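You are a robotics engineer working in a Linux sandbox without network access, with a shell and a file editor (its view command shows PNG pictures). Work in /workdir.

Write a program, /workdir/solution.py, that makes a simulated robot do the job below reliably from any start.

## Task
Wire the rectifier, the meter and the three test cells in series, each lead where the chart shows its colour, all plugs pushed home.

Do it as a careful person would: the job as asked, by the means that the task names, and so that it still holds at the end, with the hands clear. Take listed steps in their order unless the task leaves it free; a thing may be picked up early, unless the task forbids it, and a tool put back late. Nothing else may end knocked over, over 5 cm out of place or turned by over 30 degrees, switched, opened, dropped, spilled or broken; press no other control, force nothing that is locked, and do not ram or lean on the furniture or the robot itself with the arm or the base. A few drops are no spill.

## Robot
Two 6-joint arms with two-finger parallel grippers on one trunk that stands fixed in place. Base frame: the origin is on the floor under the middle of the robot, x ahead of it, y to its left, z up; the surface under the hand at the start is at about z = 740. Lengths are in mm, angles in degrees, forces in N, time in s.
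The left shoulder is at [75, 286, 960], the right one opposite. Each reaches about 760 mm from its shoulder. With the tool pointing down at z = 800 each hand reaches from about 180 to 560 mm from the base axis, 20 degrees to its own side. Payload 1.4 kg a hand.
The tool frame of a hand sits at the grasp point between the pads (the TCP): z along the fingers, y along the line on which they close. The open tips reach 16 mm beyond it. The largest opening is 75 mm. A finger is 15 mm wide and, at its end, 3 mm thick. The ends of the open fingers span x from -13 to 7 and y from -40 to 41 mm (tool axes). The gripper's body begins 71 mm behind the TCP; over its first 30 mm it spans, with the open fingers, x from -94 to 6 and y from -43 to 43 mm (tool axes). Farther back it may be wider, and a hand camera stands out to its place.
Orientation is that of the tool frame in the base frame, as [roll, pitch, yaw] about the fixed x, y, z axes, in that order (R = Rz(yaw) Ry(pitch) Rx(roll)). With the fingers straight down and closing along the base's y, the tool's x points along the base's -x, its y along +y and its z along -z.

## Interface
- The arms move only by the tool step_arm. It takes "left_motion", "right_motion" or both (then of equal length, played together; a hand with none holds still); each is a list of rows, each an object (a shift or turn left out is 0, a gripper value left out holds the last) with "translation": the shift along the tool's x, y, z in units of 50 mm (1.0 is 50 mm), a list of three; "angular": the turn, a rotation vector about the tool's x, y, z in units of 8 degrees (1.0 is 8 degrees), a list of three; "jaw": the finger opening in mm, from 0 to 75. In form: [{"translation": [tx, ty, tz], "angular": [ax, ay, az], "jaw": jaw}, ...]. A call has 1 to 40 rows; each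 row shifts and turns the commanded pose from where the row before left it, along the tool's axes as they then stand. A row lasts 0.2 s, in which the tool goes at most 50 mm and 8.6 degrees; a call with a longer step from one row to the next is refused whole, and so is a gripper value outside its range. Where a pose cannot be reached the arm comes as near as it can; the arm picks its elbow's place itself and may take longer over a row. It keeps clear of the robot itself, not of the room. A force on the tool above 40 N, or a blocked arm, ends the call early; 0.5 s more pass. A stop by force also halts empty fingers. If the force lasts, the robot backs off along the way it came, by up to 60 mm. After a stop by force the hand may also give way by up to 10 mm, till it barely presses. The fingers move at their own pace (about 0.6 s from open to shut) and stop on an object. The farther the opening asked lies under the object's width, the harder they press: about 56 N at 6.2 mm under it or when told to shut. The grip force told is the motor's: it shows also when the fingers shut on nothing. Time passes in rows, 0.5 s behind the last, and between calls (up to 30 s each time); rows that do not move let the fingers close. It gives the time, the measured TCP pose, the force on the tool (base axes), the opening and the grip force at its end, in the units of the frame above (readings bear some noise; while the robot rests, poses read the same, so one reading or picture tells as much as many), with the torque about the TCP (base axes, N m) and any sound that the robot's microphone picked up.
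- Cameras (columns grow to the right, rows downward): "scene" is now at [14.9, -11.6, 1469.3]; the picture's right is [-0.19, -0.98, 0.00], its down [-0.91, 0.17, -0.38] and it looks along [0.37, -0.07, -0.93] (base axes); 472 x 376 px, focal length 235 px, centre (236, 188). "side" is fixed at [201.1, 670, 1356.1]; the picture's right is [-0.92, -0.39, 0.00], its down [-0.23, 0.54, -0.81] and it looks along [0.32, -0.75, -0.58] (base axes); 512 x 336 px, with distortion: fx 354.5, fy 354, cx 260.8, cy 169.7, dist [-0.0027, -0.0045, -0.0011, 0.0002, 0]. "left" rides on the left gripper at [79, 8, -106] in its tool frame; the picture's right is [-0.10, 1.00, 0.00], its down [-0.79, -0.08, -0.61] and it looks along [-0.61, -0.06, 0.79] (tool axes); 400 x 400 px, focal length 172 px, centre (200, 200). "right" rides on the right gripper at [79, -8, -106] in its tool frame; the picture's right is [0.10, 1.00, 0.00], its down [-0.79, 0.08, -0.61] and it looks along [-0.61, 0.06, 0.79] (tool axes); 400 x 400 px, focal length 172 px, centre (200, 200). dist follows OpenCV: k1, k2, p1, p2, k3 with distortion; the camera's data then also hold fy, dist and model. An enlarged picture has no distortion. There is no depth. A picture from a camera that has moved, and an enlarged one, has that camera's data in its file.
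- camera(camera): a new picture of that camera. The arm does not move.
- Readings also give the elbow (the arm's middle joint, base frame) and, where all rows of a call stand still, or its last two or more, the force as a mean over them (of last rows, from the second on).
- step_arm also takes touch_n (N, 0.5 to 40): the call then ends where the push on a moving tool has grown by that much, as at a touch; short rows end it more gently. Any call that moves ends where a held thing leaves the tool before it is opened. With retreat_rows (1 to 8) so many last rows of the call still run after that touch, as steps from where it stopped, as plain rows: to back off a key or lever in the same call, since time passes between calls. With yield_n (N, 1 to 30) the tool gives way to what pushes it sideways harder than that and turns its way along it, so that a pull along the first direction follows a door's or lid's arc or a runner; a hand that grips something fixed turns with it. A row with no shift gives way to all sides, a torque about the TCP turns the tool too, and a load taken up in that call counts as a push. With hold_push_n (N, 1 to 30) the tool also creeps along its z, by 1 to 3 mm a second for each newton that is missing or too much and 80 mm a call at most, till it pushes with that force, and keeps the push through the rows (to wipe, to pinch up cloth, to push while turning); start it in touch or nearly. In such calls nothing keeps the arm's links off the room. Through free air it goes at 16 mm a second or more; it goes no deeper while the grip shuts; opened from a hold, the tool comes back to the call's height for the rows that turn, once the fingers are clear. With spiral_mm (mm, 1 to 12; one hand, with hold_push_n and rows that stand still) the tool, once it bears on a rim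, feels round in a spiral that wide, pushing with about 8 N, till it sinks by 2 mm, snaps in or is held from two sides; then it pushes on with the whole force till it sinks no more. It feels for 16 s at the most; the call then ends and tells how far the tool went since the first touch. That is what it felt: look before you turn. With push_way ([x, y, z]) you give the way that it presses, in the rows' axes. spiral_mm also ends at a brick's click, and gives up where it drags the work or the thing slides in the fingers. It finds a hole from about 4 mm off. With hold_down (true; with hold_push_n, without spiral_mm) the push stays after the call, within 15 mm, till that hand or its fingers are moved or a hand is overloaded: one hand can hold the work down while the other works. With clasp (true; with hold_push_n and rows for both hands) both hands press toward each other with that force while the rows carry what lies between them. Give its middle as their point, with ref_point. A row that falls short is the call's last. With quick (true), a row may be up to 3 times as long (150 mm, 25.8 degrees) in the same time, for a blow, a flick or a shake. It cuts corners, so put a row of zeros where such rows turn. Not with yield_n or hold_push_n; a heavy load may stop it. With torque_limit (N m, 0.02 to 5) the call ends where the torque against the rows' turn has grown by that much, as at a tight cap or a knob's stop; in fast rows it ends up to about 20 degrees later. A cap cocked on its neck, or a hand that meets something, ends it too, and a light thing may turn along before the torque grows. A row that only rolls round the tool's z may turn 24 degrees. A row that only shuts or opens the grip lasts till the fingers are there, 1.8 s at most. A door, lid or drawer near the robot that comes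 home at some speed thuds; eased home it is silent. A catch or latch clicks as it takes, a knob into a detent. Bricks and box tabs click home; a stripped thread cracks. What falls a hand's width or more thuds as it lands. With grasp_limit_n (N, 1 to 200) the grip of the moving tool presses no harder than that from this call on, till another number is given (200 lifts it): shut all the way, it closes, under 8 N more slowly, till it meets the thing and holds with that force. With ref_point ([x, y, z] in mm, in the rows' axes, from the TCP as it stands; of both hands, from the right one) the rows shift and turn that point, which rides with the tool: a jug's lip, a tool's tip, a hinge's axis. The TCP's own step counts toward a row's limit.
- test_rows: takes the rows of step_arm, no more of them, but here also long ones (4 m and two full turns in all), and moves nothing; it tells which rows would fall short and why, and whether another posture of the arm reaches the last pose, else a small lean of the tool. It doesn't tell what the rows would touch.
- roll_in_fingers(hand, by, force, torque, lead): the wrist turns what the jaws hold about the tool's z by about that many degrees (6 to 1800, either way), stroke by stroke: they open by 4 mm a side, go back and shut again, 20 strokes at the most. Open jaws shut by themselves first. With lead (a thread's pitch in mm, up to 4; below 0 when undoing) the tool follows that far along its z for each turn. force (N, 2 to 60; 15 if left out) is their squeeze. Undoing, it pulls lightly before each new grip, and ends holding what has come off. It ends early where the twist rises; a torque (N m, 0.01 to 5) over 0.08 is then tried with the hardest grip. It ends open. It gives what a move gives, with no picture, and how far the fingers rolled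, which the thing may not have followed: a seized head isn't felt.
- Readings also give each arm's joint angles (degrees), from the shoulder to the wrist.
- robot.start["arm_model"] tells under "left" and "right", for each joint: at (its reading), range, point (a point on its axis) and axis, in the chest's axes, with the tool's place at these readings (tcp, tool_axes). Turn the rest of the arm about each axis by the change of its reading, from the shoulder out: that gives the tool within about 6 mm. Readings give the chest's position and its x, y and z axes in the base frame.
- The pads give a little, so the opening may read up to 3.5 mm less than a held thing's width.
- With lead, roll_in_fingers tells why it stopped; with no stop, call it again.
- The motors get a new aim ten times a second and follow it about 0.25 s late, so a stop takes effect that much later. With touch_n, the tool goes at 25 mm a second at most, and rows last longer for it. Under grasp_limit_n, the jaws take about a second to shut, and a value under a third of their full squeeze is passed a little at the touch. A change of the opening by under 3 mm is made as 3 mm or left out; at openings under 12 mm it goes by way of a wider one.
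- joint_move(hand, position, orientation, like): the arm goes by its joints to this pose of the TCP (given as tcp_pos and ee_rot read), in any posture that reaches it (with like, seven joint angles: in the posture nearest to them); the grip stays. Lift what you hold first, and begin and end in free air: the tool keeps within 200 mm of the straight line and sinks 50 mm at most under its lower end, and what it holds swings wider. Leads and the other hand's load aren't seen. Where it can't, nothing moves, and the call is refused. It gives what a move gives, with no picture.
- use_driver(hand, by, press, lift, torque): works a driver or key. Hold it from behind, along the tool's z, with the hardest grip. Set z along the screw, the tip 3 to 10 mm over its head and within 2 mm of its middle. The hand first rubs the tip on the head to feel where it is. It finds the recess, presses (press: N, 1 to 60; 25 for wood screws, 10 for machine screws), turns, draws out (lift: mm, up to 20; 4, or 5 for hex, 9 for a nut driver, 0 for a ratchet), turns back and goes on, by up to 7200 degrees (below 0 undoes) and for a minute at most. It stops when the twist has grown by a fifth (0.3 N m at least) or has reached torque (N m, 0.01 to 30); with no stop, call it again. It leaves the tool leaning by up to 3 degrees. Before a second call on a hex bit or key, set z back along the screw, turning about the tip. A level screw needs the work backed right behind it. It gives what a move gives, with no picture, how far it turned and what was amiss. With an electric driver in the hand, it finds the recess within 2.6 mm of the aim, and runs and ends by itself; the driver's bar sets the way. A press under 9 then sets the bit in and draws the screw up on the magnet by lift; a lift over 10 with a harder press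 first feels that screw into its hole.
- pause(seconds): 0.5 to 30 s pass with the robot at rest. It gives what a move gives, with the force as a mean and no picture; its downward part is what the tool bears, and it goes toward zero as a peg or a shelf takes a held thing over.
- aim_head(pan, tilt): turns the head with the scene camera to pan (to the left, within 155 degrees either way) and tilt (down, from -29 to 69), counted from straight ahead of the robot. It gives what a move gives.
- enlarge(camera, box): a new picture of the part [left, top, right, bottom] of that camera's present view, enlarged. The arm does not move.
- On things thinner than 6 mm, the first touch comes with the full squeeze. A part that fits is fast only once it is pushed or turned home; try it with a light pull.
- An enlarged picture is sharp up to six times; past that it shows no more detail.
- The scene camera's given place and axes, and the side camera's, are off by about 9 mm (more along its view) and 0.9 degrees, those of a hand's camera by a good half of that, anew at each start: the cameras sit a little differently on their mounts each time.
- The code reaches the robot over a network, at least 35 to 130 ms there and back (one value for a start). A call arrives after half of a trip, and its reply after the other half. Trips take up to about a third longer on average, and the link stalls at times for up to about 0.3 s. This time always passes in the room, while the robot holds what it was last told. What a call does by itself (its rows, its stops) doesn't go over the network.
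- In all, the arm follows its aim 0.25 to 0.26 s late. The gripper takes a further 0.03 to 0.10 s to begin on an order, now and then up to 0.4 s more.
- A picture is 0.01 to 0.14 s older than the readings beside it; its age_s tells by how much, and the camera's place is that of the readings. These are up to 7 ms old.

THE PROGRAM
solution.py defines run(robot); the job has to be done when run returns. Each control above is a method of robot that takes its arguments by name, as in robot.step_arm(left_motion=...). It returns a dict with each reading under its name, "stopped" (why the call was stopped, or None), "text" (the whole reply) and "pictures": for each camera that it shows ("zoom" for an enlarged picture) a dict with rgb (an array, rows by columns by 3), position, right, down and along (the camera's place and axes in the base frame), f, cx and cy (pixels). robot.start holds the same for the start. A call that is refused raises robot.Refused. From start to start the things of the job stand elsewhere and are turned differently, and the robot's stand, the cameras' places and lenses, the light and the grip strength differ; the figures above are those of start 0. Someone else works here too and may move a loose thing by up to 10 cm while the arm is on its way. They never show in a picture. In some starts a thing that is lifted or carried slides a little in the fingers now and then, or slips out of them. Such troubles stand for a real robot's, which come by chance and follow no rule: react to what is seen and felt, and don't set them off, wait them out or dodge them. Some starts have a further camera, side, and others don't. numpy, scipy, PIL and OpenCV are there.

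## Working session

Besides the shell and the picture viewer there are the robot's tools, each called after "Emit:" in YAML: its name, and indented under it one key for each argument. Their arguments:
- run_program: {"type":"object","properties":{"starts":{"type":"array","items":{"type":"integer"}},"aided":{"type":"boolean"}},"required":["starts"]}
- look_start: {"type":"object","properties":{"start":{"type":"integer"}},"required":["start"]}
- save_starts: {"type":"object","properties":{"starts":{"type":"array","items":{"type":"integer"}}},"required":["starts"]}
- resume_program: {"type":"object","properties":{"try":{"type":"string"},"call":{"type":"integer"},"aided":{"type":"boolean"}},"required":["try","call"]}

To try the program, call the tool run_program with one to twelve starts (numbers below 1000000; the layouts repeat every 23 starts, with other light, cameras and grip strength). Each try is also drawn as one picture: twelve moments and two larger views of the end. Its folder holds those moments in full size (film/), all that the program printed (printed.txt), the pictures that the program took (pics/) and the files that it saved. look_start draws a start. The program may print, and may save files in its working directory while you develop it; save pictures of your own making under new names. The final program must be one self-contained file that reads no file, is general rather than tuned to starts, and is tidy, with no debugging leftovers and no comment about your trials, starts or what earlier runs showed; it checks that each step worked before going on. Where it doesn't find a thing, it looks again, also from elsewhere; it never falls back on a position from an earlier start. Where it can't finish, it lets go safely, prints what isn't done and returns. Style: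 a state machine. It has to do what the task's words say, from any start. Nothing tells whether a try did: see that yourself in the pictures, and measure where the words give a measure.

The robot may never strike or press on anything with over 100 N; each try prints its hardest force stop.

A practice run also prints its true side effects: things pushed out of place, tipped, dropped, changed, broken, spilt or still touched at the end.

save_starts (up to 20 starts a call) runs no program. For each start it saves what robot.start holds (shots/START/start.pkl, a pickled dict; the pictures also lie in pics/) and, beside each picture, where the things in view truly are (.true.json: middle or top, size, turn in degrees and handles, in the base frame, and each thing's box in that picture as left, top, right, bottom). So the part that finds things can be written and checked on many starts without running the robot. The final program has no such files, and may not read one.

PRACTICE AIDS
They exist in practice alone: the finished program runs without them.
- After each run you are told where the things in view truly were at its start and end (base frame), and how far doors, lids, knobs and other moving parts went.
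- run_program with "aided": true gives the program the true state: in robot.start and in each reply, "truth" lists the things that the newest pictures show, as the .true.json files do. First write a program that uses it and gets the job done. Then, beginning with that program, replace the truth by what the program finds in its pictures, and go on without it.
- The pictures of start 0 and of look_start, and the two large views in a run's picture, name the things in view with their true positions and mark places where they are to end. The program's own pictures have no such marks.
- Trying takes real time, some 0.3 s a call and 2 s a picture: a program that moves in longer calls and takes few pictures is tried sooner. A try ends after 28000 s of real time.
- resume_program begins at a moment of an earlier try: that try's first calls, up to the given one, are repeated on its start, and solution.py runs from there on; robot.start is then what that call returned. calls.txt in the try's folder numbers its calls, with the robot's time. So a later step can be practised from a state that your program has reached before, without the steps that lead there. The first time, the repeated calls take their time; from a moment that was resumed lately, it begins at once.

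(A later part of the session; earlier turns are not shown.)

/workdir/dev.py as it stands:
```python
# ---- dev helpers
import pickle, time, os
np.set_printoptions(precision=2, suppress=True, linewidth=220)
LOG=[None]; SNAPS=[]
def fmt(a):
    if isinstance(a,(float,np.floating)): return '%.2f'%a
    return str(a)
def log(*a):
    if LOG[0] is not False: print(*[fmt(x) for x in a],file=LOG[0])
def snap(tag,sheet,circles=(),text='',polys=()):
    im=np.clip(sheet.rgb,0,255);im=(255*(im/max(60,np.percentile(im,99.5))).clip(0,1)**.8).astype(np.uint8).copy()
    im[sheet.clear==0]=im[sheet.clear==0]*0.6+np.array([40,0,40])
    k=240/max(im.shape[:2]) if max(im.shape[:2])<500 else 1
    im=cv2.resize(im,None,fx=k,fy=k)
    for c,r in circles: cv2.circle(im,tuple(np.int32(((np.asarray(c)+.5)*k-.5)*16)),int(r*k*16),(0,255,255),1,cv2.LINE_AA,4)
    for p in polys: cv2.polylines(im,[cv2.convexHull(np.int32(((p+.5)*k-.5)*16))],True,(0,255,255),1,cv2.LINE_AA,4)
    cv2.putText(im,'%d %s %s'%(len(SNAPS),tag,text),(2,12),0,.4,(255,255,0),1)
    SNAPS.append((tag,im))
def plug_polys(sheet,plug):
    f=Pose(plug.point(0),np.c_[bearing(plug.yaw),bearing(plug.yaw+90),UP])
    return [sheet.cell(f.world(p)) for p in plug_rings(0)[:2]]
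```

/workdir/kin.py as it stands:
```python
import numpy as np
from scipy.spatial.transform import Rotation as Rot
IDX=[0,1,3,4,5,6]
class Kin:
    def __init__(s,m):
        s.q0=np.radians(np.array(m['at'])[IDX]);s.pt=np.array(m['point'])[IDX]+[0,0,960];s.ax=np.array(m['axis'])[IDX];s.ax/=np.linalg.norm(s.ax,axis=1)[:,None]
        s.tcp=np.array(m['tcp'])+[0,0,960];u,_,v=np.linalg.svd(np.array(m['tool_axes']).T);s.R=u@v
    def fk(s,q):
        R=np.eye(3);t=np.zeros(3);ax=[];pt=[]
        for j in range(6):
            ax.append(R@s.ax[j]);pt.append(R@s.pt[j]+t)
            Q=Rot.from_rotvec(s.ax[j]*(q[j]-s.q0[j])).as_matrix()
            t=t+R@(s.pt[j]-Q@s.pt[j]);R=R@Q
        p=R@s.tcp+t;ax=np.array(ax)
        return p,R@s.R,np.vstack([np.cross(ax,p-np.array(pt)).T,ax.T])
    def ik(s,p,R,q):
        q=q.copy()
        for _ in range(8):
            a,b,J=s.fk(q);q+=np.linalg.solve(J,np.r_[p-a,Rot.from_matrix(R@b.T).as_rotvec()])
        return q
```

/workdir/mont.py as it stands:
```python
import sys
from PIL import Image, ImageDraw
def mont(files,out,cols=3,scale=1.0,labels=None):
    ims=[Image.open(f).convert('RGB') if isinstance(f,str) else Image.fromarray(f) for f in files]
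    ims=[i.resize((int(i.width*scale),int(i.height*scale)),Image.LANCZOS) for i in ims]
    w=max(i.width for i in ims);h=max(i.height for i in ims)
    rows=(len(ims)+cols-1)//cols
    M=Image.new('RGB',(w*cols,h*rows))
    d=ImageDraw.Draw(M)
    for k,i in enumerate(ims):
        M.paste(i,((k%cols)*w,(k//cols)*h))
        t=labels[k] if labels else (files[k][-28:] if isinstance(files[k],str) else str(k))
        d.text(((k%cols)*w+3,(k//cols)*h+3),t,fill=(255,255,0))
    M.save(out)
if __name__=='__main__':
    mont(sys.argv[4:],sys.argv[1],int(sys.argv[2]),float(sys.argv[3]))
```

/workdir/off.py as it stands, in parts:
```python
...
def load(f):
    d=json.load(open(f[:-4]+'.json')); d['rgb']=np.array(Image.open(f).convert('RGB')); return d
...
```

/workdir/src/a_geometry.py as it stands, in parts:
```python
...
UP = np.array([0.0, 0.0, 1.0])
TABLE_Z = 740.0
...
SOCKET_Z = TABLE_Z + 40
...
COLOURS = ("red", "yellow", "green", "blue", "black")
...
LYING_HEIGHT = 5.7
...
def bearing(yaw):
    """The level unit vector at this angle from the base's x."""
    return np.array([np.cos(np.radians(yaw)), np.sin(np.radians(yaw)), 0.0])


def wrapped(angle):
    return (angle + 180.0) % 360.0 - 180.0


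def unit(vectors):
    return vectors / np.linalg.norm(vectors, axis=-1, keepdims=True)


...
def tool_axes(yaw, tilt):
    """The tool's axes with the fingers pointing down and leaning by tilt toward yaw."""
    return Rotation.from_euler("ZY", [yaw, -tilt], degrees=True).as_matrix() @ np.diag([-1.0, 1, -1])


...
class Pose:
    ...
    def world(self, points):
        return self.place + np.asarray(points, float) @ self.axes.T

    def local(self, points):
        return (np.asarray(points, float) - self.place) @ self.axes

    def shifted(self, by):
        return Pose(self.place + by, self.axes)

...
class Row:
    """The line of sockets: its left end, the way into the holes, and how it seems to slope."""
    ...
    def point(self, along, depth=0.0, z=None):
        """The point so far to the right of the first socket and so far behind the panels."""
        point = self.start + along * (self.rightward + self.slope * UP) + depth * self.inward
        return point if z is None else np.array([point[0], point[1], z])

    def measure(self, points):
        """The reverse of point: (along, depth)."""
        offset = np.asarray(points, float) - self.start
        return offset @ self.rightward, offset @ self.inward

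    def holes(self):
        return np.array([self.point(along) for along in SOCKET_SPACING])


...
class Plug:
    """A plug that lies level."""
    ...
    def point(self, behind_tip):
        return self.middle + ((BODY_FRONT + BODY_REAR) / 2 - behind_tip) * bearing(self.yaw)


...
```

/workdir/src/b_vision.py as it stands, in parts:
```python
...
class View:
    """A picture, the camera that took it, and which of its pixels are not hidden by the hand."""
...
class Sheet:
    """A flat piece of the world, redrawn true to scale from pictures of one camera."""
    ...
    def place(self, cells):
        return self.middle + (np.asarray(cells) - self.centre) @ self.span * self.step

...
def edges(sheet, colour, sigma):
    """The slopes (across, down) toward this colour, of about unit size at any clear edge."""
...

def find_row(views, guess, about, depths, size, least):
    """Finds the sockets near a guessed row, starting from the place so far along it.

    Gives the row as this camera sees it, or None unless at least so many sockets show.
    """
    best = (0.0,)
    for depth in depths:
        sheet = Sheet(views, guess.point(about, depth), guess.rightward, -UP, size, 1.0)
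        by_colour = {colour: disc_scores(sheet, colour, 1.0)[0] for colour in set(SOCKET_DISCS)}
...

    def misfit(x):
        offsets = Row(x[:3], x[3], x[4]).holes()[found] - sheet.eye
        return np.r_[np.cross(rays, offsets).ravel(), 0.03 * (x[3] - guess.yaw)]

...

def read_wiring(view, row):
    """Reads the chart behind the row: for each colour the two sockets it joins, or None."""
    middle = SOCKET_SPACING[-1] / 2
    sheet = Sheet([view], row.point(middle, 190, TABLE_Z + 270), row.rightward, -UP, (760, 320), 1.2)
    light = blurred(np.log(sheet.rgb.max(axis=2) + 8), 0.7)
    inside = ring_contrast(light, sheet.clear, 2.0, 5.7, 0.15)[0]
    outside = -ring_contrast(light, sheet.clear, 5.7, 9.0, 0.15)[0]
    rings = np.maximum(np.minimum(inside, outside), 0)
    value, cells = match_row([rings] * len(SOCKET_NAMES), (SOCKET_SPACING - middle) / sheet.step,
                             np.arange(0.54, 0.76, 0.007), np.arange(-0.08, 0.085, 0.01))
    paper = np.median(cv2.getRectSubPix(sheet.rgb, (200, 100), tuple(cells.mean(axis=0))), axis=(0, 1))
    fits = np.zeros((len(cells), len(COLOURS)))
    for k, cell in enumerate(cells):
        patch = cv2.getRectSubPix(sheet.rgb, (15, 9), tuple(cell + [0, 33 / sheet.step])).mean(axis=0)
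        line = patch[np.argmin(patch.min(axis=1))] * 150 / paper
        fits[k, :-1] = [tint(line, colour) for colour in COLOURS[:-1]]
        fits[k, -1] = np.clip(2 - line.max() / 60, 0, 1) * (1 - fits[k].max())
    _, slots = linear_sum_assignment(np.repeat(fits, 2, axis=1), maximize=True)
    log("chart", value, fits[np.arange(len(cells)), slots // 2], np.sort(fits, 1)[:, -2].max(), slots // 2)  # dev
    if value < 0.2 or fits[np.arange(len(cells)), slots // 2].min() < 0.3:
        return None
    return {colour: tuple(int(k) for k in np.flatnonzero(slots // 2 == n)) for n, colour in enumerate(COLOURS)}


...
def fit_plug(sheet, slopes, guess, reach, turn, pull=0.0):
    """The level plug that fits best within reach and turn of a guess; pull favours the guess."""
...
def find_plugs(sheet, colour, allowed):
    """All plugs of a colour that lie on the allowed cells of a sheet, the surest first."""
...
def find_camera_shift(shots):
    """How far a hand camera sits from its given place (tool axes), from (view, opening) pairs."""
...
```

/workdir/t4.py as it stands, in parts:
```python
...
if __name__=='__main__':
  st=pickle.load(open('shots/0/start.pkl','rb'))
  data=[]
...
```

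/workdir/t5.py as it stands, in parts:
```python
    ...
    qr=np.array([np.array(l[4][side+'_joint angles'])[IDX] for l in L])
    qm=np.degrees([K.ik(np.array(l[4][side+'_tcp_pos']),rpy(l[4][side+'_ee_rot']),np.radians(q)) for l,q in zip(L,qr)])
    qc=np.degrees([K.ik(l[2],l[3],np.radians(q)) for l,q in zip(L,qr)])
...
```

View /workdir/start0/pics/000_scene.png

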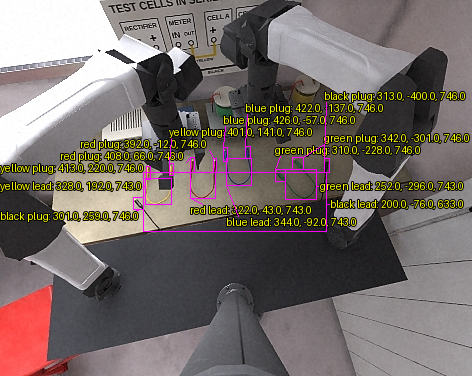

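View /workdir/start0/pics/000_side.png

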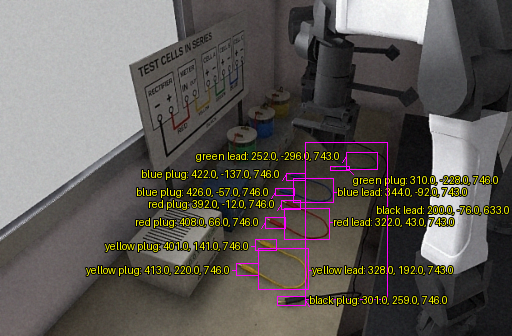

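```bash
cd /workdir && cat > t8.py <<'EOF'
exec(open('src/a_geometry.py').read()+open('src/b_vision.py').read()+open('dev.py').read())
from mont import mont
import glob,sys
LOG[0]=False
for d in sorted(glob.glob('runs/014_*'))+sorted(glob.glob('runs/012_*')):
    L,am,T=pickle.load(open(d+'/log.pkl','rb'));t=time.time()
    views=[View(L[i][3]) for i in (1,2,3)]
    row=find_row(views,Row(np.array([520.,260,SOCKET_Z]),0.),342,(-70,0,70),(1150,200),8)
    # correct camera to true row
    tp=[x for x in T if x['name'].endswith('plug')]
    mid=row.point(342)
    for v in views: v.camera=v.camera.shifted(UP*(SOCKET_Z-mid[2]))
    row=Row(np.r_[row.start[:2],SOCKET_Z],row.yaw)
    sheet=Sheet(views,row.point(342,-150,TABLE_Z+LYING_HEIGHT),row.rightward,-row.inward,(1200,340),1.0)
    t=time.time()
    al,dp=row.measure(sheet.place(np.stack(np.meshgrid(np.arange(sheet.rgb.shape[1]),np.arange(sheet.rgb.shape[0])),-1)))
    allowed=(dp<-12)&(dp>-300)&(al>-240)&(al<945)
    polys=[];out=[]
    for c in COLOURS:
        ps=find_plugs(sheet,c,allowed)
        tr=[x for x in tp if x['name']==c+' plug']
        s=c+':'
        for p in ps[:4]:
            best=min(tr,key=lambda x:np.linalg.norm(np.array(x['middle'])[:2]-p.point(28)[:2])) if tr and 'middle' in tr[0] else None
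            if best is None and tr: print(tr[0]);sys.exit()
            e=p.point(28)[:2]-np.array(best['middle'])[:2] if best else np.array([99,99])
            s+=' %.2f(%d,%d,%d)'%(p.score,e[0],e[1],wrapped(p.yaw-best['turn']-90) if best else 0)
        out.append(s)
        for p in ps[:2]: polys+=plug_polys(sheet,p)
    print(d[5:],'%.1f'%(time.time()-t),' | '.join(out))
    snap(d[5:],sheet,polys=polys)
mont([s[1] for s in SNAPS[:4]],'v/a.png',1,1)
pickle.dump(SNAPS,open('v/snaps.pkl','wb'))
EOF
python3 t8.py
```

```text
{'name': 'red plug', 'centre': [423.0, 68.0, 746.0], 'size': [11.0, 11.0, 56.0], 'yaw': -79.0, 'tilt': 90, 'foot_top_z': [740.0, 751.0]}
```

```bash
cd /workdir && sed -i "s/'middle'/'centre'/g; s/best\['turn'\]/best['yaw']/" t8.py && python3 t8.py
```

```text
014_start100 4.2 red: 0.64(-3,-9,0) 0.61(-3,-9,1) | yellow: 0.76(-2,-7,-1) 0.74(-1,-7,0) | green: 0.63(-5,-10,-3) 0.61(-4,-10,-3) | blue: 0.64(-4,-10,0) 0.61(-3,-9,0) | black: 0.78(-4,-10,3) 0.75(-3,-12,-1) 0.60(-193,-150,88)
014_start101 3.8 red: 0.62(6,-4,-1) 0.61(6,-4,-1) | yellow: 0.59(6,-5,3) 0.59(6,-4,-1) 0.51(-20,7,173) | green: 0.61(5,-3,0) 0.60(6,-4,1) | blue: 0.67(6,-3,0) 0.65(6,-3,1) | black: 0.80(7,-2,1) 0.75(5,-2,0) 0.64(-230,252,89) 0.62(-129,-33,-112)
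014_start102 3.7 red: 0.67(1,-5,-1) 0.65(0,-5,-1) | yellow: 0.73(1,-3,0) 0.70(2,-3,0) | green: 0.61(0,-2,-1) 0.61(0,-3,-3) | blue: 0.65(1,-4,-1) 0.61(0,-4,0) | black: 0.78(0,-4,-3) 0.74(0,-5,1) 0.54(-254,16,-91) 0.44(-159,96,-81)
014_start103 4.0 red: 0.70(-19,6,-1) 0.69(-20,6,-1) | yellow: 0.74(-17,8,-1) 0.74(-15,8,0) | green: 0.55(-26,8,-3) 0.54(-25,7,0) | blue: 0.66(-24,7,0) 0.62(-22,7,0) | black: 0.75(-15,11,-2) 0.72(-27,9,1) 0.43(-82,231,-48) 0.36(-83,217,-50)
014_start104 4.4 red: 0.57(5,14,-3) 0.56(7,13,-2) | yellow: 0.56(18,15,1) 0.56(11,17,-2) | green: 0.56(-2,19,-2) 0.55(0,18,-3) | blue: 0.70(2,16,-1) 0.69(4,15,-1) | black: 0.78(12,19,-1) 0.70(-2,19,0) 0.69(150,-166,-3) 0.62(-99,-144,-125)
014_start105 4.6 red: 0.67(8,-6,1) 0.66(8,-7,1) | yellow: 0.73(8,-9,0) 0.71(8,-9,2) | green: 0.61(9,-8,-2) 0.59(9,-8,-1) | blue: 0.66(9,-8,1) 0.66(9,-8,-1) | black: 0.78(7,-9,2) 0.76(10,-9,0) 0.65(-170,-87,-86)
014_start106 4.7 red: 0.61(-7,3,0) 0.57(-6,3,2) | yellow: 0.67(-5,2,-1) 0.66(-4,1,-1) | green: 0.61(-10,3,-2) 0.59(-11,3,-3) | blue: 0.63(-8,1,-1) 0.63(-8,2,0) | black: 0.77(-2,3,-1) 0.74(-12,3,-3) 0.62(-143,-15,-106) 0.58(-136,28,-110)
014_start107 5.0 red: 0.66(18,5,1) 0.65(19,6,0) | yellow: 0.75(20,5,0) 0.73(20,5,1) | green: 0.61(20,5,0) 0.61(20,5,0) | blue: 0.67(19,6,-1) 0.65(19,5,1) | black: 0.78(18,5,0) 0.77(20,4,4) 0.43(-82,-41,-169) 0.37(69,-252,-3)
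014_start108 5.3 red: 0.59(-5,-14,-1) 0.57(-5,-14,-3) | yellow: 0.67(-4,-17,0) 0.65(-6,-19,0) | green: 0.59(-3,-16,-1) 0.57(-4,-16,0) | blue: 0.70(-4,-14,-1) 0.66(-4,-14,0) | black: 0.79(-5,-17,3) 0.75(-2,-18,-1) 0.68(-156,-161,86) 0.63(-149,-304,-89)
014_start109 5.2 red: 0.63(2,-6,1) 0.61(1,-6,-2) | yellow: 0.69(3,-4,0) 0.67(3,-4,0) 0.39(-105,-62,104) | green: 0.61(0,-6,-3) 0.60(1,-6,0) | blue: 0.64(1,-6,0) 0.62(1,-6,1) | black: 0.78(2,-5,4) 0.77(0,-5,-5) 0.70(51,-164,-179) 0.49(-239,-179,-96)
014_start110 4.5 red: 0.59(0,1,3) 0.59(0,1,3) | yellow: 0.60(-1,2,2) 0.58(0,2,2) | green: 0.59(1,1,-3) 0.58(1,1,-2) 0.55(10,6,1) | blue: 0.61(1,0,-1) 0.59(1,0,2) | black: 0.79(-1,3,3) 0.70(4,0,2) 0.68(-20,12,173) 0.42(-92,-250,-173)
014_start111 4.9 red: 0.61(0,2,2) 0.59(0,3,0) | yellow: 0.73(1,3,1) 0.67(0,3,-2) | green: 0.59(-1,3,-3) 0.57(0,3,-3) | blue: 0.66(0,2,-2) 0.62(0,2,1) | black: 0.77(0,3,2) 0.77(0,3,0) 0.61(-215,-104,-96) 0.51(-207,-44,79)
012_start17 4.7 red: 0.49(6,10,1) 0.48(-3,12,-2) 0.47(-4,13,0) | yellow: 0.71(-1,13,0) 0.70(-2,13,0) 0.39(-110,-46,107) | green: 0.62(-1,12,1) 0.61(-2,11,0) | blue: 0.66(-1,11,-2) 0.63(-2,12,1) | black: 0.79(-3,13,2) 0.77(-2,13,-3) 0.65(-183,-49,88) 0.61(-180,-27,85)
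012_start20 5.1 red: 0.68(-5,5,0) 0.64(-5,4,-2) | yellow: 0.76(-3,7,1) 0.75(-4,5,0) | green: 0.64(-7,7,-2) 0.62(-6,6,1) | blue: 0.67(-6,7,3) 0.66(-6,8,3) | black: 0.80(-4,7,3) 0.78(-7,9,-2) 0.60(-51,-212,-1) 0.47(-98,-221,163)
012_start22 4.8 red: 0.69(2,20,0) 0.66(2,20,0) | yellow: 0.75(4,19,0) 0.74(6,20,0) | green: 0.62(-1,21,-2) 0.61(-1,19,2) | blue: 0.64(1,19,0) 0.64(1,19,0) | black: 0.80(4,21,3) 0.76(-3,22,-1) 0.64(-24,17,0) 0.34(-161,-255,96)
012_start3 4.7 red: 0.67(12,3,1) 0.66(13,3,0) | yellow: 0.72(13,4,2) 0.71(14,3,0) | green: 0.62(13,4,0) 0.62(13,3,-2) | blue: 0.69(14,4,0) 0.67(13,3,1) | black: 0.78(13,3,2) 0.63(95,-144,-26) 0.55(56,-221,133) 0.51(32,-187,85)
012_start5 5.1 red: 0.69(-2,10,1) 0.67(-1,10,1) | yellow: 0.70(-3,11,1) 0.69(-9,-7,39) | green: 0.61(3,12,-1) 0.59(2,12,0) | blue: 0.65(1,11,-1) 0.63(0,11,3) | black: 0.79(-5,12,3) 0.78(4,12,0) 0.59(-50,-81,-14) 0.55(-201,-244,-92)
012_start9 4.9 red: 0.65(2,-10,0) 0.65(2,-10,0) | yellow: 0.72(1,-10,0) 0.72(1,-11,0) | green: 0.61(3,-10,1) 0.60(3,-10,1) | blue: 0.67(3,-10,0) 0.66(2,-10,1) | black: 0.80(1,-9,3) 0.77(3,-10,1) 0.50(-192,73,-80)
```

```bash
cd /workdir && python3 -c "
import pickle
from mont import mont
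S=pickle.load(open('v/snaps.pkl','rb'))
mont([S[i][1] for i in (4,9,15,16)],'v/a.png',1,1.2)
"
```

```text
(no output)
```

View /workdir/v/a.png

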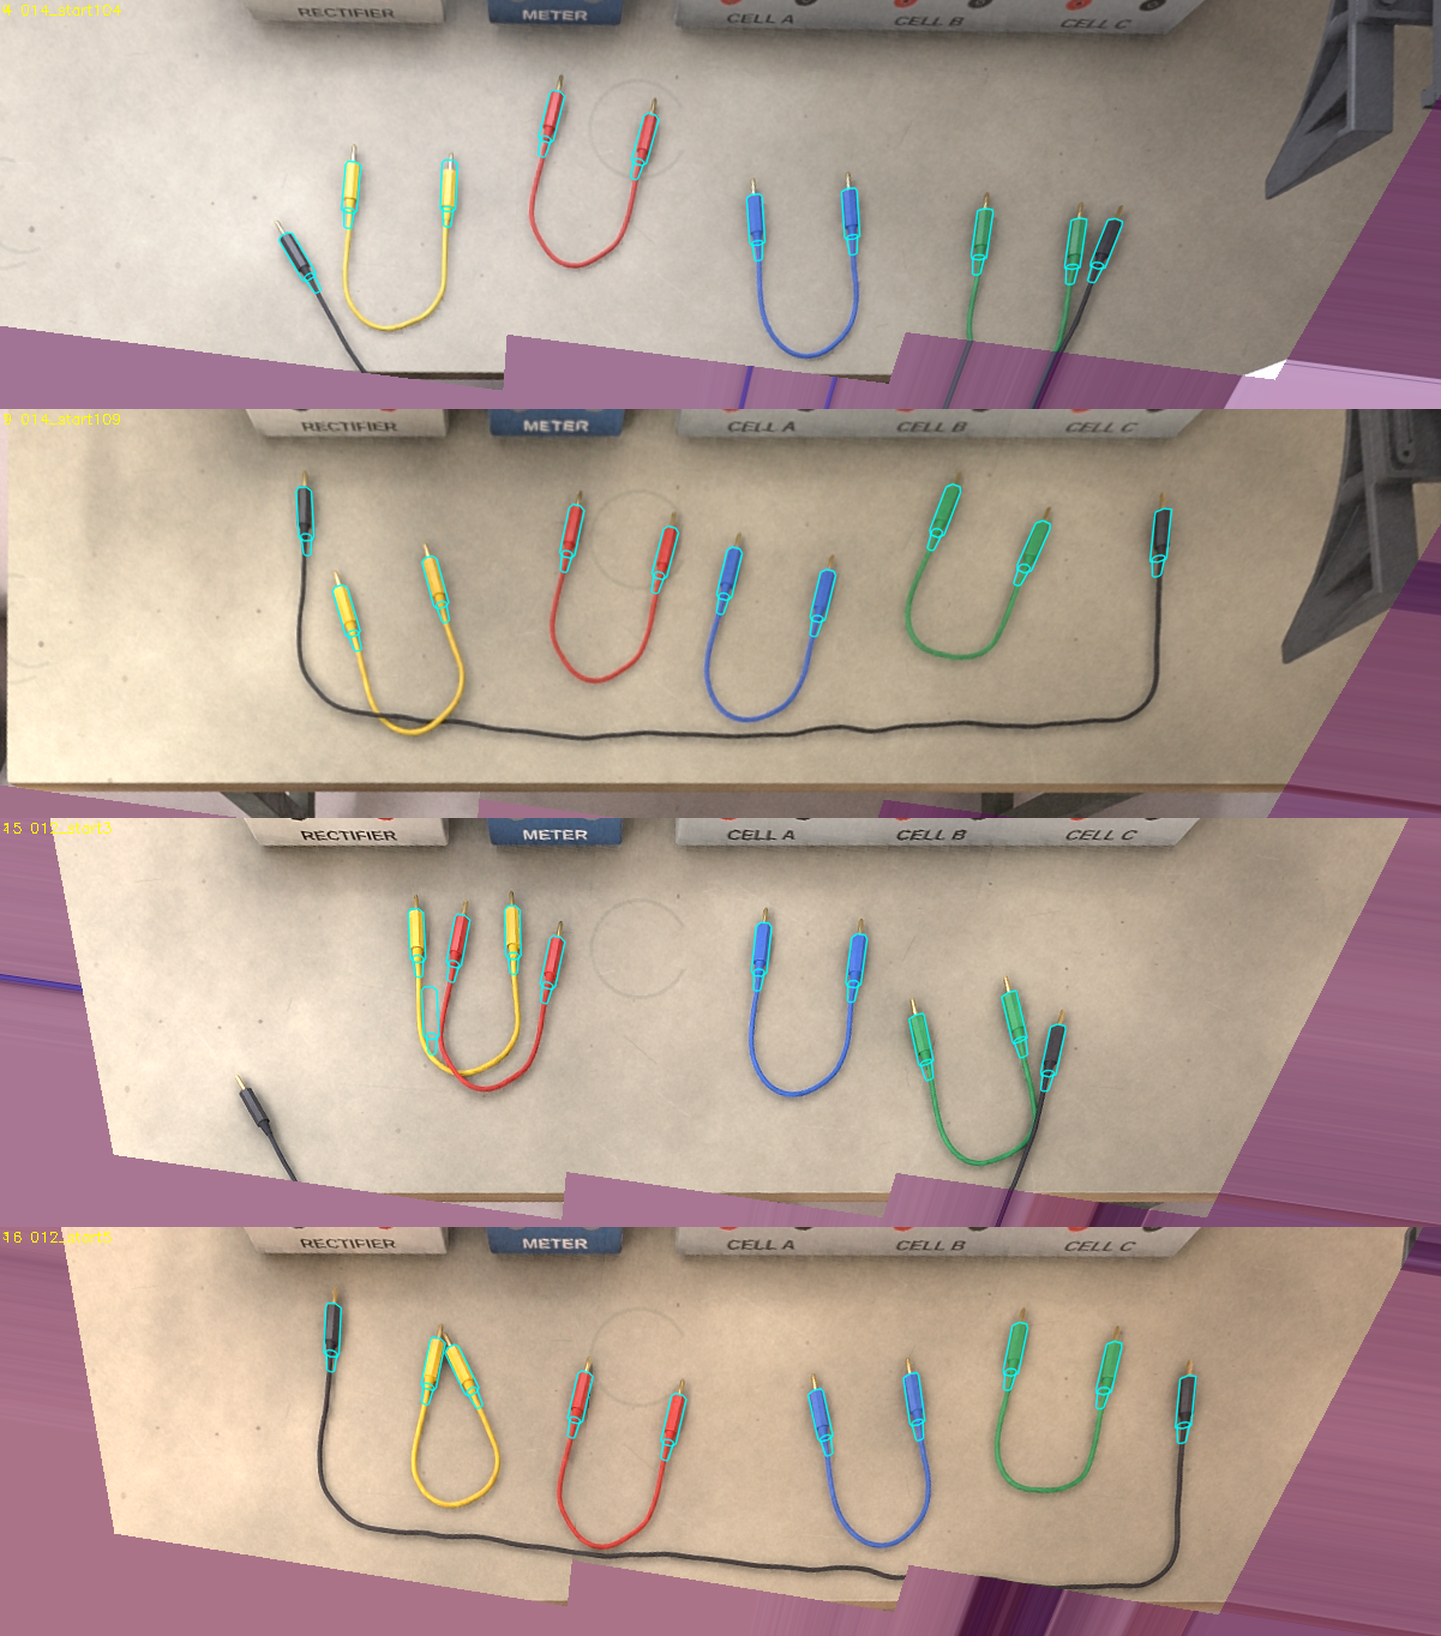

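```bash
cd /workdir && cat > t9.py <<'EOF'
exec(open('src/a_geometry.py').read()+open('src/b_vision.py').read()+open('dev.py').read())
from mont import mont
import glob,sys
st=pickle.load(open('shots/0/start.pkl','rb'))
def pose_of(r,n): return Pose(np.array(r[n+'_tcp_pos']),Rotation.from_euler('xyz',r[n+'_ee_rot'],degrees=True).as_matrix())
def hview(pic,n,shift=np.zeros(3)):
    t=pose_of(st,n);c=View(st['pictures'][n]).camera
    mp,mR=t.local(c.place),t.axes.T@c.axes
    v=View(pic);R=v.camera.axes@mR.T;v.tool=Pose(v.camera.place-R@mp,R);v.camera=v.camera.shifted(R@shift);return v
if __name__=='__main__':
  for d in sorted(glob.glob('runs/012_*')):
    L,am,T=pickle.load(open(d+'/log.pkl','rb'))
    for n,b in(('left',5),('right',16)):
        t=time.time()
        LOG[0]=None
        sh=find_camera_shift([(hview(L[b+9][3],n),75),(hview(L[b+10][3],n),11)])
        for i in range(b,b+3):
            v=hview(L[i][3],n,sh)
            print(d[9:],n,L[i][1],v.tool.place,v.rgb.shape,end=' ')
        print()
        for i in range(b+3,b+9):
            v=hview(L[i][3],n,sh)
            tp=min((x for x in T if x['name'].endswith('plug')),key=lambda x:np.linalg.norm(np.array(x['centre'][:2])-v.tool.world([0,0,25])[:2]))
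            col=tp['name'].split()[0];yaw=tp['yaw']+90
            g=Plug(col,np.r_[tp['centre'][:2],TABLE_Z+LYING_HEIGHT]-9*bearing(yaw),yaw)
            sheet=Sheet([v],g.middle,bearing(yaw-90),-bearing(yaw),(110,150),0.5)
            p=fit_plug(sheet,edges(sheet,col,0.7),g,25,18)
            print('  ',col,'h',v.tool.place[2].round(),'err along,left',(p.middle-g.middle)@np.array([bearing(yaw),bearing(yaw+90)]).T,'yaw %.1f'%wrapped(p.yaw-yaw),'%.2f'%p.score)
            snap(col,sheet,polys=plug_polys(sheet,p))
  mont([s[1] for s in SNAPS[:32]],'v/a.png',8,1)
EOF
python3 t9.py
```

```text
camera [-2.1  2.8  0.7] 0.62
start17 left [100, 70, 300, 270] [399.43 182.35 834.62] (400, 400, 3) start17 left [100, 70, 300, 270] [401.25  21.42 835.96] (400, 400, 3) start17 left [100, 70, 300, 270] [ 401.3  -110.1   835.77] (400, 400, 3) 
   yellow h 813.0 err along,left [ 9.53 -9.68] yaw 0.0 0.57
   yellow h 782.0 err along,left [ 4.27 -7.06] yaw 0.0 0.61
   red h 818.0 err along,left [ 13.36 -13.45] yaw 0.0 0.64
   red h 785.0 err along,left [ 16.93 -12.35] yaw -1.5 0.70
   black h 814.0 err along,left [14.52 -5.08] yaw -1.5 0.79
   black h 784.0 err along,left [14.14 -5.33] yaw -1.5 0.79
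camera [ 3.5 -0.3 -6.2] 0.64
start17 right [100, 70, 300, 270] [ 401.2  -198.72  834.53] (400, 400, 3) start17 right [100, 70, 300, 270] [ 399.99 -307.37  833.28] (400, 400, 3) start17 right [100, 70, 300, 270] [ 399.22 -438.35  834.55] (400, 400, 3) 
   blue h 816.0 err along,left [20.61  8.89] yaw 0.0 0.83
   blue h 783.0 err along,left [22.95  8.33] yaw -1.5 0.84
   green h 816.0 err along,left [20.47 -3.69] yaw -1.5 0.74
   green h 782.0 err along,left [24.55 -2.75] yaw -1.5 0.74
   black h 816.0 err along,left [ 10.24 -10.06] yaw -1.5 0.74
   black h 785.0 err along,left [14.22 -8.47] yaw -3.0 0.81
camera [ 1.5 -0.9  1.8] 0.49
start20 left [100, 70, 300, 270] [399.16 178.83 836.86] (400, 400, 3) start20 left [100, 70, 300, 270] [397.94  19.67 836.12] (400, 400, 3) start20 left [100, 70, 300, 270] [ 399.92 -110.55  837.17] (400, 400, 3) 
   yellow h 813.0 err along,left [ 6.5 -5. ] yaw 1.5 0.70
   yellow h 784.0 err along,left [ 6.46 -4.01] yaw 0.0 0.73
   red h 819.0 err along,left [11.05 -9.76] yaw 0.0 0.72
   red h 785.0 err along,left [15.33 -7.6 ] yaw 0.0 0.82
   black h 815.0 err along,left [ 6.04 -3.33] yaw 3.0 0.77
   black h 784.0 err along,left [ 2.6  -3.09] yaw 0.0 0.75
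camera [ 3.2 -1.7 -8.7] 0.64
start20 right [100, 70, 300, 270] [ 398.82 -202.47  835.56] (400, 400, 3) start20 right [100, 70, 300, 270] [ 399.41 -311.5   833.05] (400, 400, 3) start20 right [100, 70, 300, 270] [ 399.26 -441.2   834.81] (400, 400, 3) 
   blue h 816.0 err along,left [-7.07  2.66] yaw -3.0 0.50
   blue h 783.0 err along,left [-11.56   1.9 ] yaw -4.5 0.48
   green h 817.0 err along,left [-8.03  0.84] yaw -3.0 0.48
   green h 782.0 err along,left [-14.67   1.35] yaw -6.0 0.42
   black h 816.0 err along,left [-5.83 -0.41] yaw 1.5 0.73
   black h 783.0 err along,left [-8.95 -1.5 ] yaw 1.5 0.70
camera [-7.1 -3.5  6.8] 0.44
start22 left [100, 70, 300, 270] [400.92 312.52 836.86] (400, 400, 3) start22 left [100, 70, 300, 270] [398.89 152.52 835.46] (400, 400, 3) start22 left [100, 70, 300, 270] [399.19  23.56 836.13] (400, 400, 3) 
   yellow h 816.0 err along,left [22.48  4.76] yaw 0.0 0.84
   yellow h 783.0 err along,left [25.31  0.71] yaw -1.5 0.85
   red h 816.0 err along,left [ 12.97 -14.2 ] yaw -1.5 0.84
   red h 782.0 err along,left [ 17.44 -14.65] yaw -3.0 0.84
   black h 815.0 err along,left [23.38  4.85] yaw 0.0 0.88
   black h 783.0 err along,left [25.9   2.49] yaw -1.5 0.85
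camera [5.5 8.5 0.7] 0.53
start22 right [100, 70, 300, 270] [398.24 -69.25 834.65] (400, 400, 3) start22 right [100, 70, 300, 270] [ 399.07 -178.77  832.6 ] (400, 400, 3) start22 right [100, 70, 300, 270] [ 399.41 -308.48  833.01] (400, 400, 3) 
   blue h 816.0 err along,left [-3.43  6.43] yaw 6.0 0.53
   blue h 782.0 err along,left [-4.85  4.76] yaw 6.0 0.51
   green h 815.0 err along,left [ 1.48 -0.1 ] yaw 4.5 0.51
   green h 783.0 err along,left [-1.49 -1.13] yaw 6.0 0.46
   black h 816.0 err along,left [ 4.74 -4.46] yaw 4.5 0.74
   black h 783.0 err along,left [ 4.13 -5.26] yaw 6.0 0.70
camera [ 3.7 -0.3 -7.1] 0.57
start3 left [100, 70, 300, 270] [403.6  300.11 837.89] (400, 400, 3) start3 left [100, 70, 300, 270] [399.52 139.75 835.69] (400, 400, 3) start3 left [100, 70, 300, 270] [399.64   9.87 835.57] (400, 400, 3) 
   yellow h 814.0 err along,left [-10.92   5.03] yaw 6.0 0.47
   yellow h 784.0 err along,left [-17.89   3.43] yaw 7.5 0.45
   red h 817.0 err along,left [-14.92   3.07] yaw 6.0 0.43
   red h 783.0 err along,left [-19.51   3.81] yaw 9.0 0.42
   black h 816.0 err along,left [-8.01  4.63] yaw 3.0 0.70
   black h 811.0 err along,left [-9.14  5.56] yaw 0.0 0.36
camera [-4.  -1.1  5.2] 0.58
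start3 right [100, 70, 300, 270] [398.36 -82.93 833.94] (400, 400, 3) start3 right [100, 70, 300, 270] [ 400.81 -192.01  835.16] (400, 400, 3) start3 right [100, 70, 300, 270] [ 400.64 -319.06  834.59] (400, 400, 3) 
   blue h 818.0 err along,left [-13.93  -3.97] yaw 0.0 0.48
   blue h 783.0 err along,left [-21.26  -0.81] yaw -6.0 0.41
   green h 816.0 err along,left [-14.33   0.02] yaw -1.5 0.38
   green h 784.0 err along,left [-22.93   1.67] yaw -6.0 0.34
   black h 814.0 err along,left [-16.83  -3.72] yaw 4.5 0.68
   black h 782.0 err along,left [-22.98  -2.86] yaw 7.5 0.52
camera [ 0.5 -7.2  0.1] 0.51
start5 left [100, 70, 300, 270] [400.22 210.2  834.67] (400, 400, 3) start5 left [100, 70, 300, 270] [398.42  49.03 835.57] (400, 400, 3) start5 left [100, 70, 300, 270] [397.11 -79.04 835.4 ] (400, 400, 3) 
   yellow h 815.0 err along,left [ 6.3  -3.85] yaw 1.5 0.67
   yellow h 785.0 err along,left [ 2.75 -3.54] yaw 0.0 0.64
   red h 818.0 err along,left [ 6.54 -6.83] yaw 0.0 0.63
   red h 785.0 err along,left [ 8.05 -5.53] yaw 0.0 0.66
   black h 815.0 err along,left [ 2.64 -1.96] yaw 4.5 0.77
   black h 782.0 err along,left [ 0.37 -1.5 ] yaw 3.0 0.76
camera [ 9.1 -5.2 -8.7] 0.66
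start5 right [100, 70, 300, 270] [ 400.64 -171.    834.91] (400, 400, 3) start5 right [100, 70, 300, 270] [ 400.44 -278.68  832.41] (400, 400, 3) start5 right [100, 70, 300, 270] [ 400.74 -409.56  834.45] (400, 400, 3) 
   blue h 818.0 err along,left [10.34  0.15] yaw 0.0 0.68
   blue h 783.0 err along,left [11.01  1.19] yaw 0.0 0.72
   green h 817.0 err along,left [10.4  -5.69] yaw 0.0 0.60
   green h 781.0 err along,left [11.13 -4.87] yaw 0.0 0.60
   black h 816.0 err along,left [ 5.35 -8.88] yaw 1.5 0.76
   black h 781.0 err along,left [ 6.03 -8.06] yaw 0.0 0.74
camera [-2.6 -5.1 12.9] 0.53
start9 left [100, 70, 300, 270] [402.28 366.59 835.97] (400, 400, 3) start9 left [100, 70, 300, 270] [398.   205.91 832.6 ] (400, 400, 3) start9 left [100, 70, 300, 270] [399.96  76.66 834.61] (400, 400, 3) 
   yellow h 816.0 err along,left [7.68 3.71] yaw 0.0 0.66
   yellow h 784.0 err along,left [7.41 2.01] yaw 0.0 0.70
   red h 819.0 err along,left [18.26 -6.54] yaw 0.0 0.83
   red h 784.0 err along,left [20.1  -7.68] yaw 0.0 0.86
   black h 818.0 err along,left [9.98 5.09] yaw 0.0 0.81
   black h 783.0 err along,left [7.7  4.36] yaw 0.0 0.84
camera [-3.2 -1.5 -2.3] 0.62
start9 right [100, 70, 300, 270] [399.31 -16.23 835.47] (400, 400, 3) start9 right [100, 70, 300, 270] [ 398.86 -123.    831.83] (400, 400, 3) start9 right [100, 70, 300, 270] [ 399.91 -254.06  835.09] (400, 400, 3) 
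   blue h 818.0 err along,left [28.   19.07] yaw 3.0 0.75
   blue h 783.0 err along,left [28.   19.18] yaw 4.5 0.62
   green h 815.0 err along,left [28.    4.38] yaw 1.5 0.71
   green h 783.0 err along,left [28.    5.69] yaw 3.0 0.63
   black h 817.0 err along,left [28.   -4.71] yaw 1.5 0.78
   black h 782.0 err along,left [28. -3.] yaw 1.5 0.69
```

```bash
cd /workdir && cat > t10.py <<'EOF'
exec(open('t9.py').read().split("if __name__")[0])
from kin import Kin,IDX
import re
src=open('src/b_vision.py').read()
LOG[0]=False
MARKS=[]
s=src[src.index('def find_row'):src.index('def read_wiring')].replace("    def misfit(x):","    MARKS.append((found,sheet.place([marks[k][1] for k in found])))\n    def misfit(x):")
exec(s)
data={}
for d in sorted(glob.glob('runs/012_*')):
    L,am,T=pickle.load(open(d+'/log.pkl','rb'))
    row=find_row([View(L[i][3]) for i in (1,2,3)],Row(np.array([520.,260,SOCKET_Z]),0.),342,(-70,0,70),(1150,200),8)
    row=Row(np.r_[row.start[:2],780],0.)
    for n,b in(('left',5),('right',16)):
        sh=find_camera_shift([(hview(L[b+9][3],n),75),(hview(L[b+10][3],n),11)])
        obs=[]
        for i in list(range(b,b+9)):
            v=hview(L[i][3],n,sh);o=[]
            MARKS.clear()
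            r=find_row([v],row,row.measure(v.tool.place)[0],(-15,15),(440,110),3)
            if r is not None and np.linalg.norm(r.point(row.measure(v.tool.place)[0])-row.point(row.measure(v.tool.place)[0]))<45:
                for k,p in zip(*MARKS[0]):
                    ray=unit(p-v.camera.place)
                    if np.linalg.norm(np.cross(ray,r.holes()[k]-v.camera.place))<2: o.append((k,ray@v.tool.axes))
            if i>=b+3:
              tp=min((x for x in T if x['name'].endswith('plug')),key=lambda x:np.linalg.norm(np.array(x['centre'][:2])-v.tool.world([0,0,25])[:2]))
              col=tp['name'].split()[0];yaw=tp['yaw']+90
              g=Plug(col,np.r_[tp['centre'][:2],TABLE_Z+LYING_HEIGHT]-9*bearing(yaw),yaw)
              sheet=Sheet([v],g.middle,bearing(yaw-90),-bearing(yaw),(110,170),0.5)
              p=fit_plug(sheet,edges(sheet,col,0.7),g,40,18)
              if v.tool.place[2]<800 or (i-b)%2: o.append((g.middle,unit(p.middle-v.camera.place)@v.tool.axes))
            obs.append((v.tool,v.tool.local(v.camera.place),o))
        print(d,n,[len(o[2]) for o in obs])
        data[d,n]=(am[n],row,[(t.place,t.axes,c,o) for t,c,o in obs])
        data[d,n]=(am[n],row.start,data[d,n][2])
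pickle.dump(data,open('v/cal.pkl','wb'))
EOF
python3 t10.py
cat > t11.py <<'EOF'
exec(open('src/a_geometry.py').read()+open('dev.py').read())
from kin import Kin
data=pickle.load(open('v/cal.pkl','rb'))
for d in sorted({k[0] for k in data}):
    K={n:Kin(data[d,n][0]) for n in('left','right')}
    Q={n:[K[n].ik(p,R,K[n].ik(p*.5+K[n].tcp*.5,tool_axes(0,19),K[n].q0)) for p,R,c,o in data[d,n][2]] for n in K}
    def res(x,show=False):
        row=Row(np.r_[x[18:20],780],x[20]);H=row.holes();out=[]
        for j,n in enumerate(K):
            for q,(p,R,c,o) in zip(Q[n],data[d,n][2]):
                P,A,_=K[n].fk(q+np.radians(x[9*j:9*j+6]));C=Rotation.from_rotvec(np.radians(x[9*j+6:9*j+9])).as_matrix()
                e=[np.cross(A@C@ray,(H[k] if np.isscalar(k) else k)-P-A@c) for k,ray in o]
                out+=e
                if show and n=='left' and d[-2:] in('17','t3'): print('   ',P-p,np.degrees(Rotation.from_matrix(A@R.T).as_rotvec()),np.linalg.norm(np.reshape(e,(-1,3)),axis=1))
        return np.r_[np.ravel(out),x[:18]*np.tile([.3]*6+[2]*3,2)]
    f=least_squares(res,np.r_[np.zeros(18),data[d,'left'][1][:2],0],loss='soft_l1',f_scale=1)
    e=np.linalg.norm(f.fun[:-18].reshape(-1,3),axis=1)
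    print(d,f.x[:9],f.x[9:18],f.x[18:],'med %.2f 90%% %.2f'%(np.median(e),np.percentile(e,90)));res(f.x,True)
EOF
python3 t11.py
```

```text
runs/012_start17 left [0, 0, 4, 1, 1, 4, 1, 1, 1]
runs/012_start17 right [4, 4, 3, 1, 1, 4, 1, 1, 1]
runs/012_start20 left [3, 3, 4, 1, 1, 1, 1, 1, 1]
runs/012_start20 right [5, 4, 3, 1, 1, 1, 1, 1, 1]
runs/012_start22 left [0, 0, 0, 4, 1, 4, 1, 1, 1]
runs/012_start22 right [3, 4, 0, 1, 1, 1, 1, 1, 1]
runs/012_start3 left [0, 4, 3, 4, 1, 4, 1, 1, 0]
runs/012_start3 right [4, 4, 5, 4, 1, 4, 1, 1, 1]
runs/012_start5 left [3, 4, 3, 1, 1, 5, 1, 1, 1]
runs/012_start5 right [4, 5, 0, 5, 1, 1, 1, 1, 1]
runs/012_start9 left [0, 3, 0, 4, 1, 1, 1, 1, 1]
runs/012_start9 right [3, 0, 0, 1, 1, 1, 1, 1, 1]
runs/012_start17 [-0.55  0.79 -2.46  5.42  0.07 -1.14  0.74 -0.06  0.35] [ 0.25 -0.14 -2.06  6.83 -0.66 -1.63  0.51  0.25  0.18] [534.53 183.82  -0.52] med 1.19 90% 2.56
    [-4.52  6.67 -1.38] [ 2.18  3.44 -0.34] []
    [-2.63  9.66 -0.44] [ 3.39  2.62 -0.34] []
    [-1.91 12.98  0.37] [ 3.83  2.06 -0.34] [0.45 0.35 0.83 0.6 ]
    [-3.97  7.48 -0.09] [ 2.77  3.31 -0.34] [1.89]
    [-3.48  7.14 -1.34] [ 2.77  3.31 -0.34] [1.62]
    [-2.49 10.37 -1.96] [ 3.31  2.52 -0.34] [0.77 0.48 0.41 2.56]
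    [-2.19 10.09 -2.47] [ 3.31  2.52 -0.34] [2.55]
    [-4.9   6.76 -2.48] [ 1.85  3.56 -0.35] [1.58]
    [-4.32  6.63 -3.58] [ 1.88  3.55 -0.34] [1.05]
runs/012_start20 [-0.42  1.44 -1.33  1.77  0.46 -1.07  0.57 -1.38  1.26] [ 0.1  -1.54  1.79 -1.88  0.66 -0.67 -0.31 -0.45 -0.05] [544.11 182.49  -0.19] med 0.83 90% 2.75
runs/012_start22 [-2.1   1.09 -1.81  4.94 -3.46  1.35  0.19 -0.27  0.09] [ 0.4   0.54 -0.79  2.98  1.22  2.15  0.06 -2.78 -0.1 ] [485.46 334.72   0.31] med 0.83 90% 2.43
runs/012_start3 [ 0.2  -0.82  2.75 -5.86 -1.47 -1.96 -1.38 -1.09 -0.21] [-0.94 -1.62  1.55 -3.03 -1.65  1.38  0.36 -0.15  0.12] [549.89 234.84  -0.17] med 1.24 90% 2.49
    [ 4.95 -3.94  2.5 ] [ 0.15 -3.97 -2.64] []
    [ 2.53 -6.35  1.18] [-1.76 -2.85 -2.58] [0.54 0.37 1.23 1.18]
    [ 1.35 -8.22 -0.27] [-2.5  -1.83 -2.47] [0.8  0.84 0.98]
    [ 3.1  -6.27  2.1 ] [-1.52 -3.04 -2.59] [0.45 1.06 1.74 2.78]
    [ 2.54 -6.01  3.25] [-1.51 -3.05 -2.59] [0.87]
    [ 2.8  -6.33  2.89] [-1.64 -3.22 -2.63] [2.62 1.83 1.74 1.86]
    [ 2.28 -6.05  4.01] [-1.63 -3.23 -2.63] [0.74]
    [ 3.26 -5.26 -0.95] [-1.32 -2.8  -2.47] [0.94]
    [ 3.06 -5.18 -0.61] [-1.31 -2.81 -2.47] []
runs/012_start5 [-0.47 -0.11 -0.25  1.56 -2.43 -4.1  -1.03 -0.73 -0.47] [-0.14 -0.26 -1.05  4.04 -1.4   0.    0.53 -0.26  0.15] [535.18 235.09  -0.02] med 0.98 90% 1.62
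runs/012_start9 [-1.59  0.39  0.3   0.76 -3.85 -1.29 -0.57 -0.87  0.24] [-3.13 -0.4  -2.07  8.5  -5.24  0.08  0.05 -0.33 -0.12] [545.66 333.14  -2.34] med 0.93 90% 3.69
```

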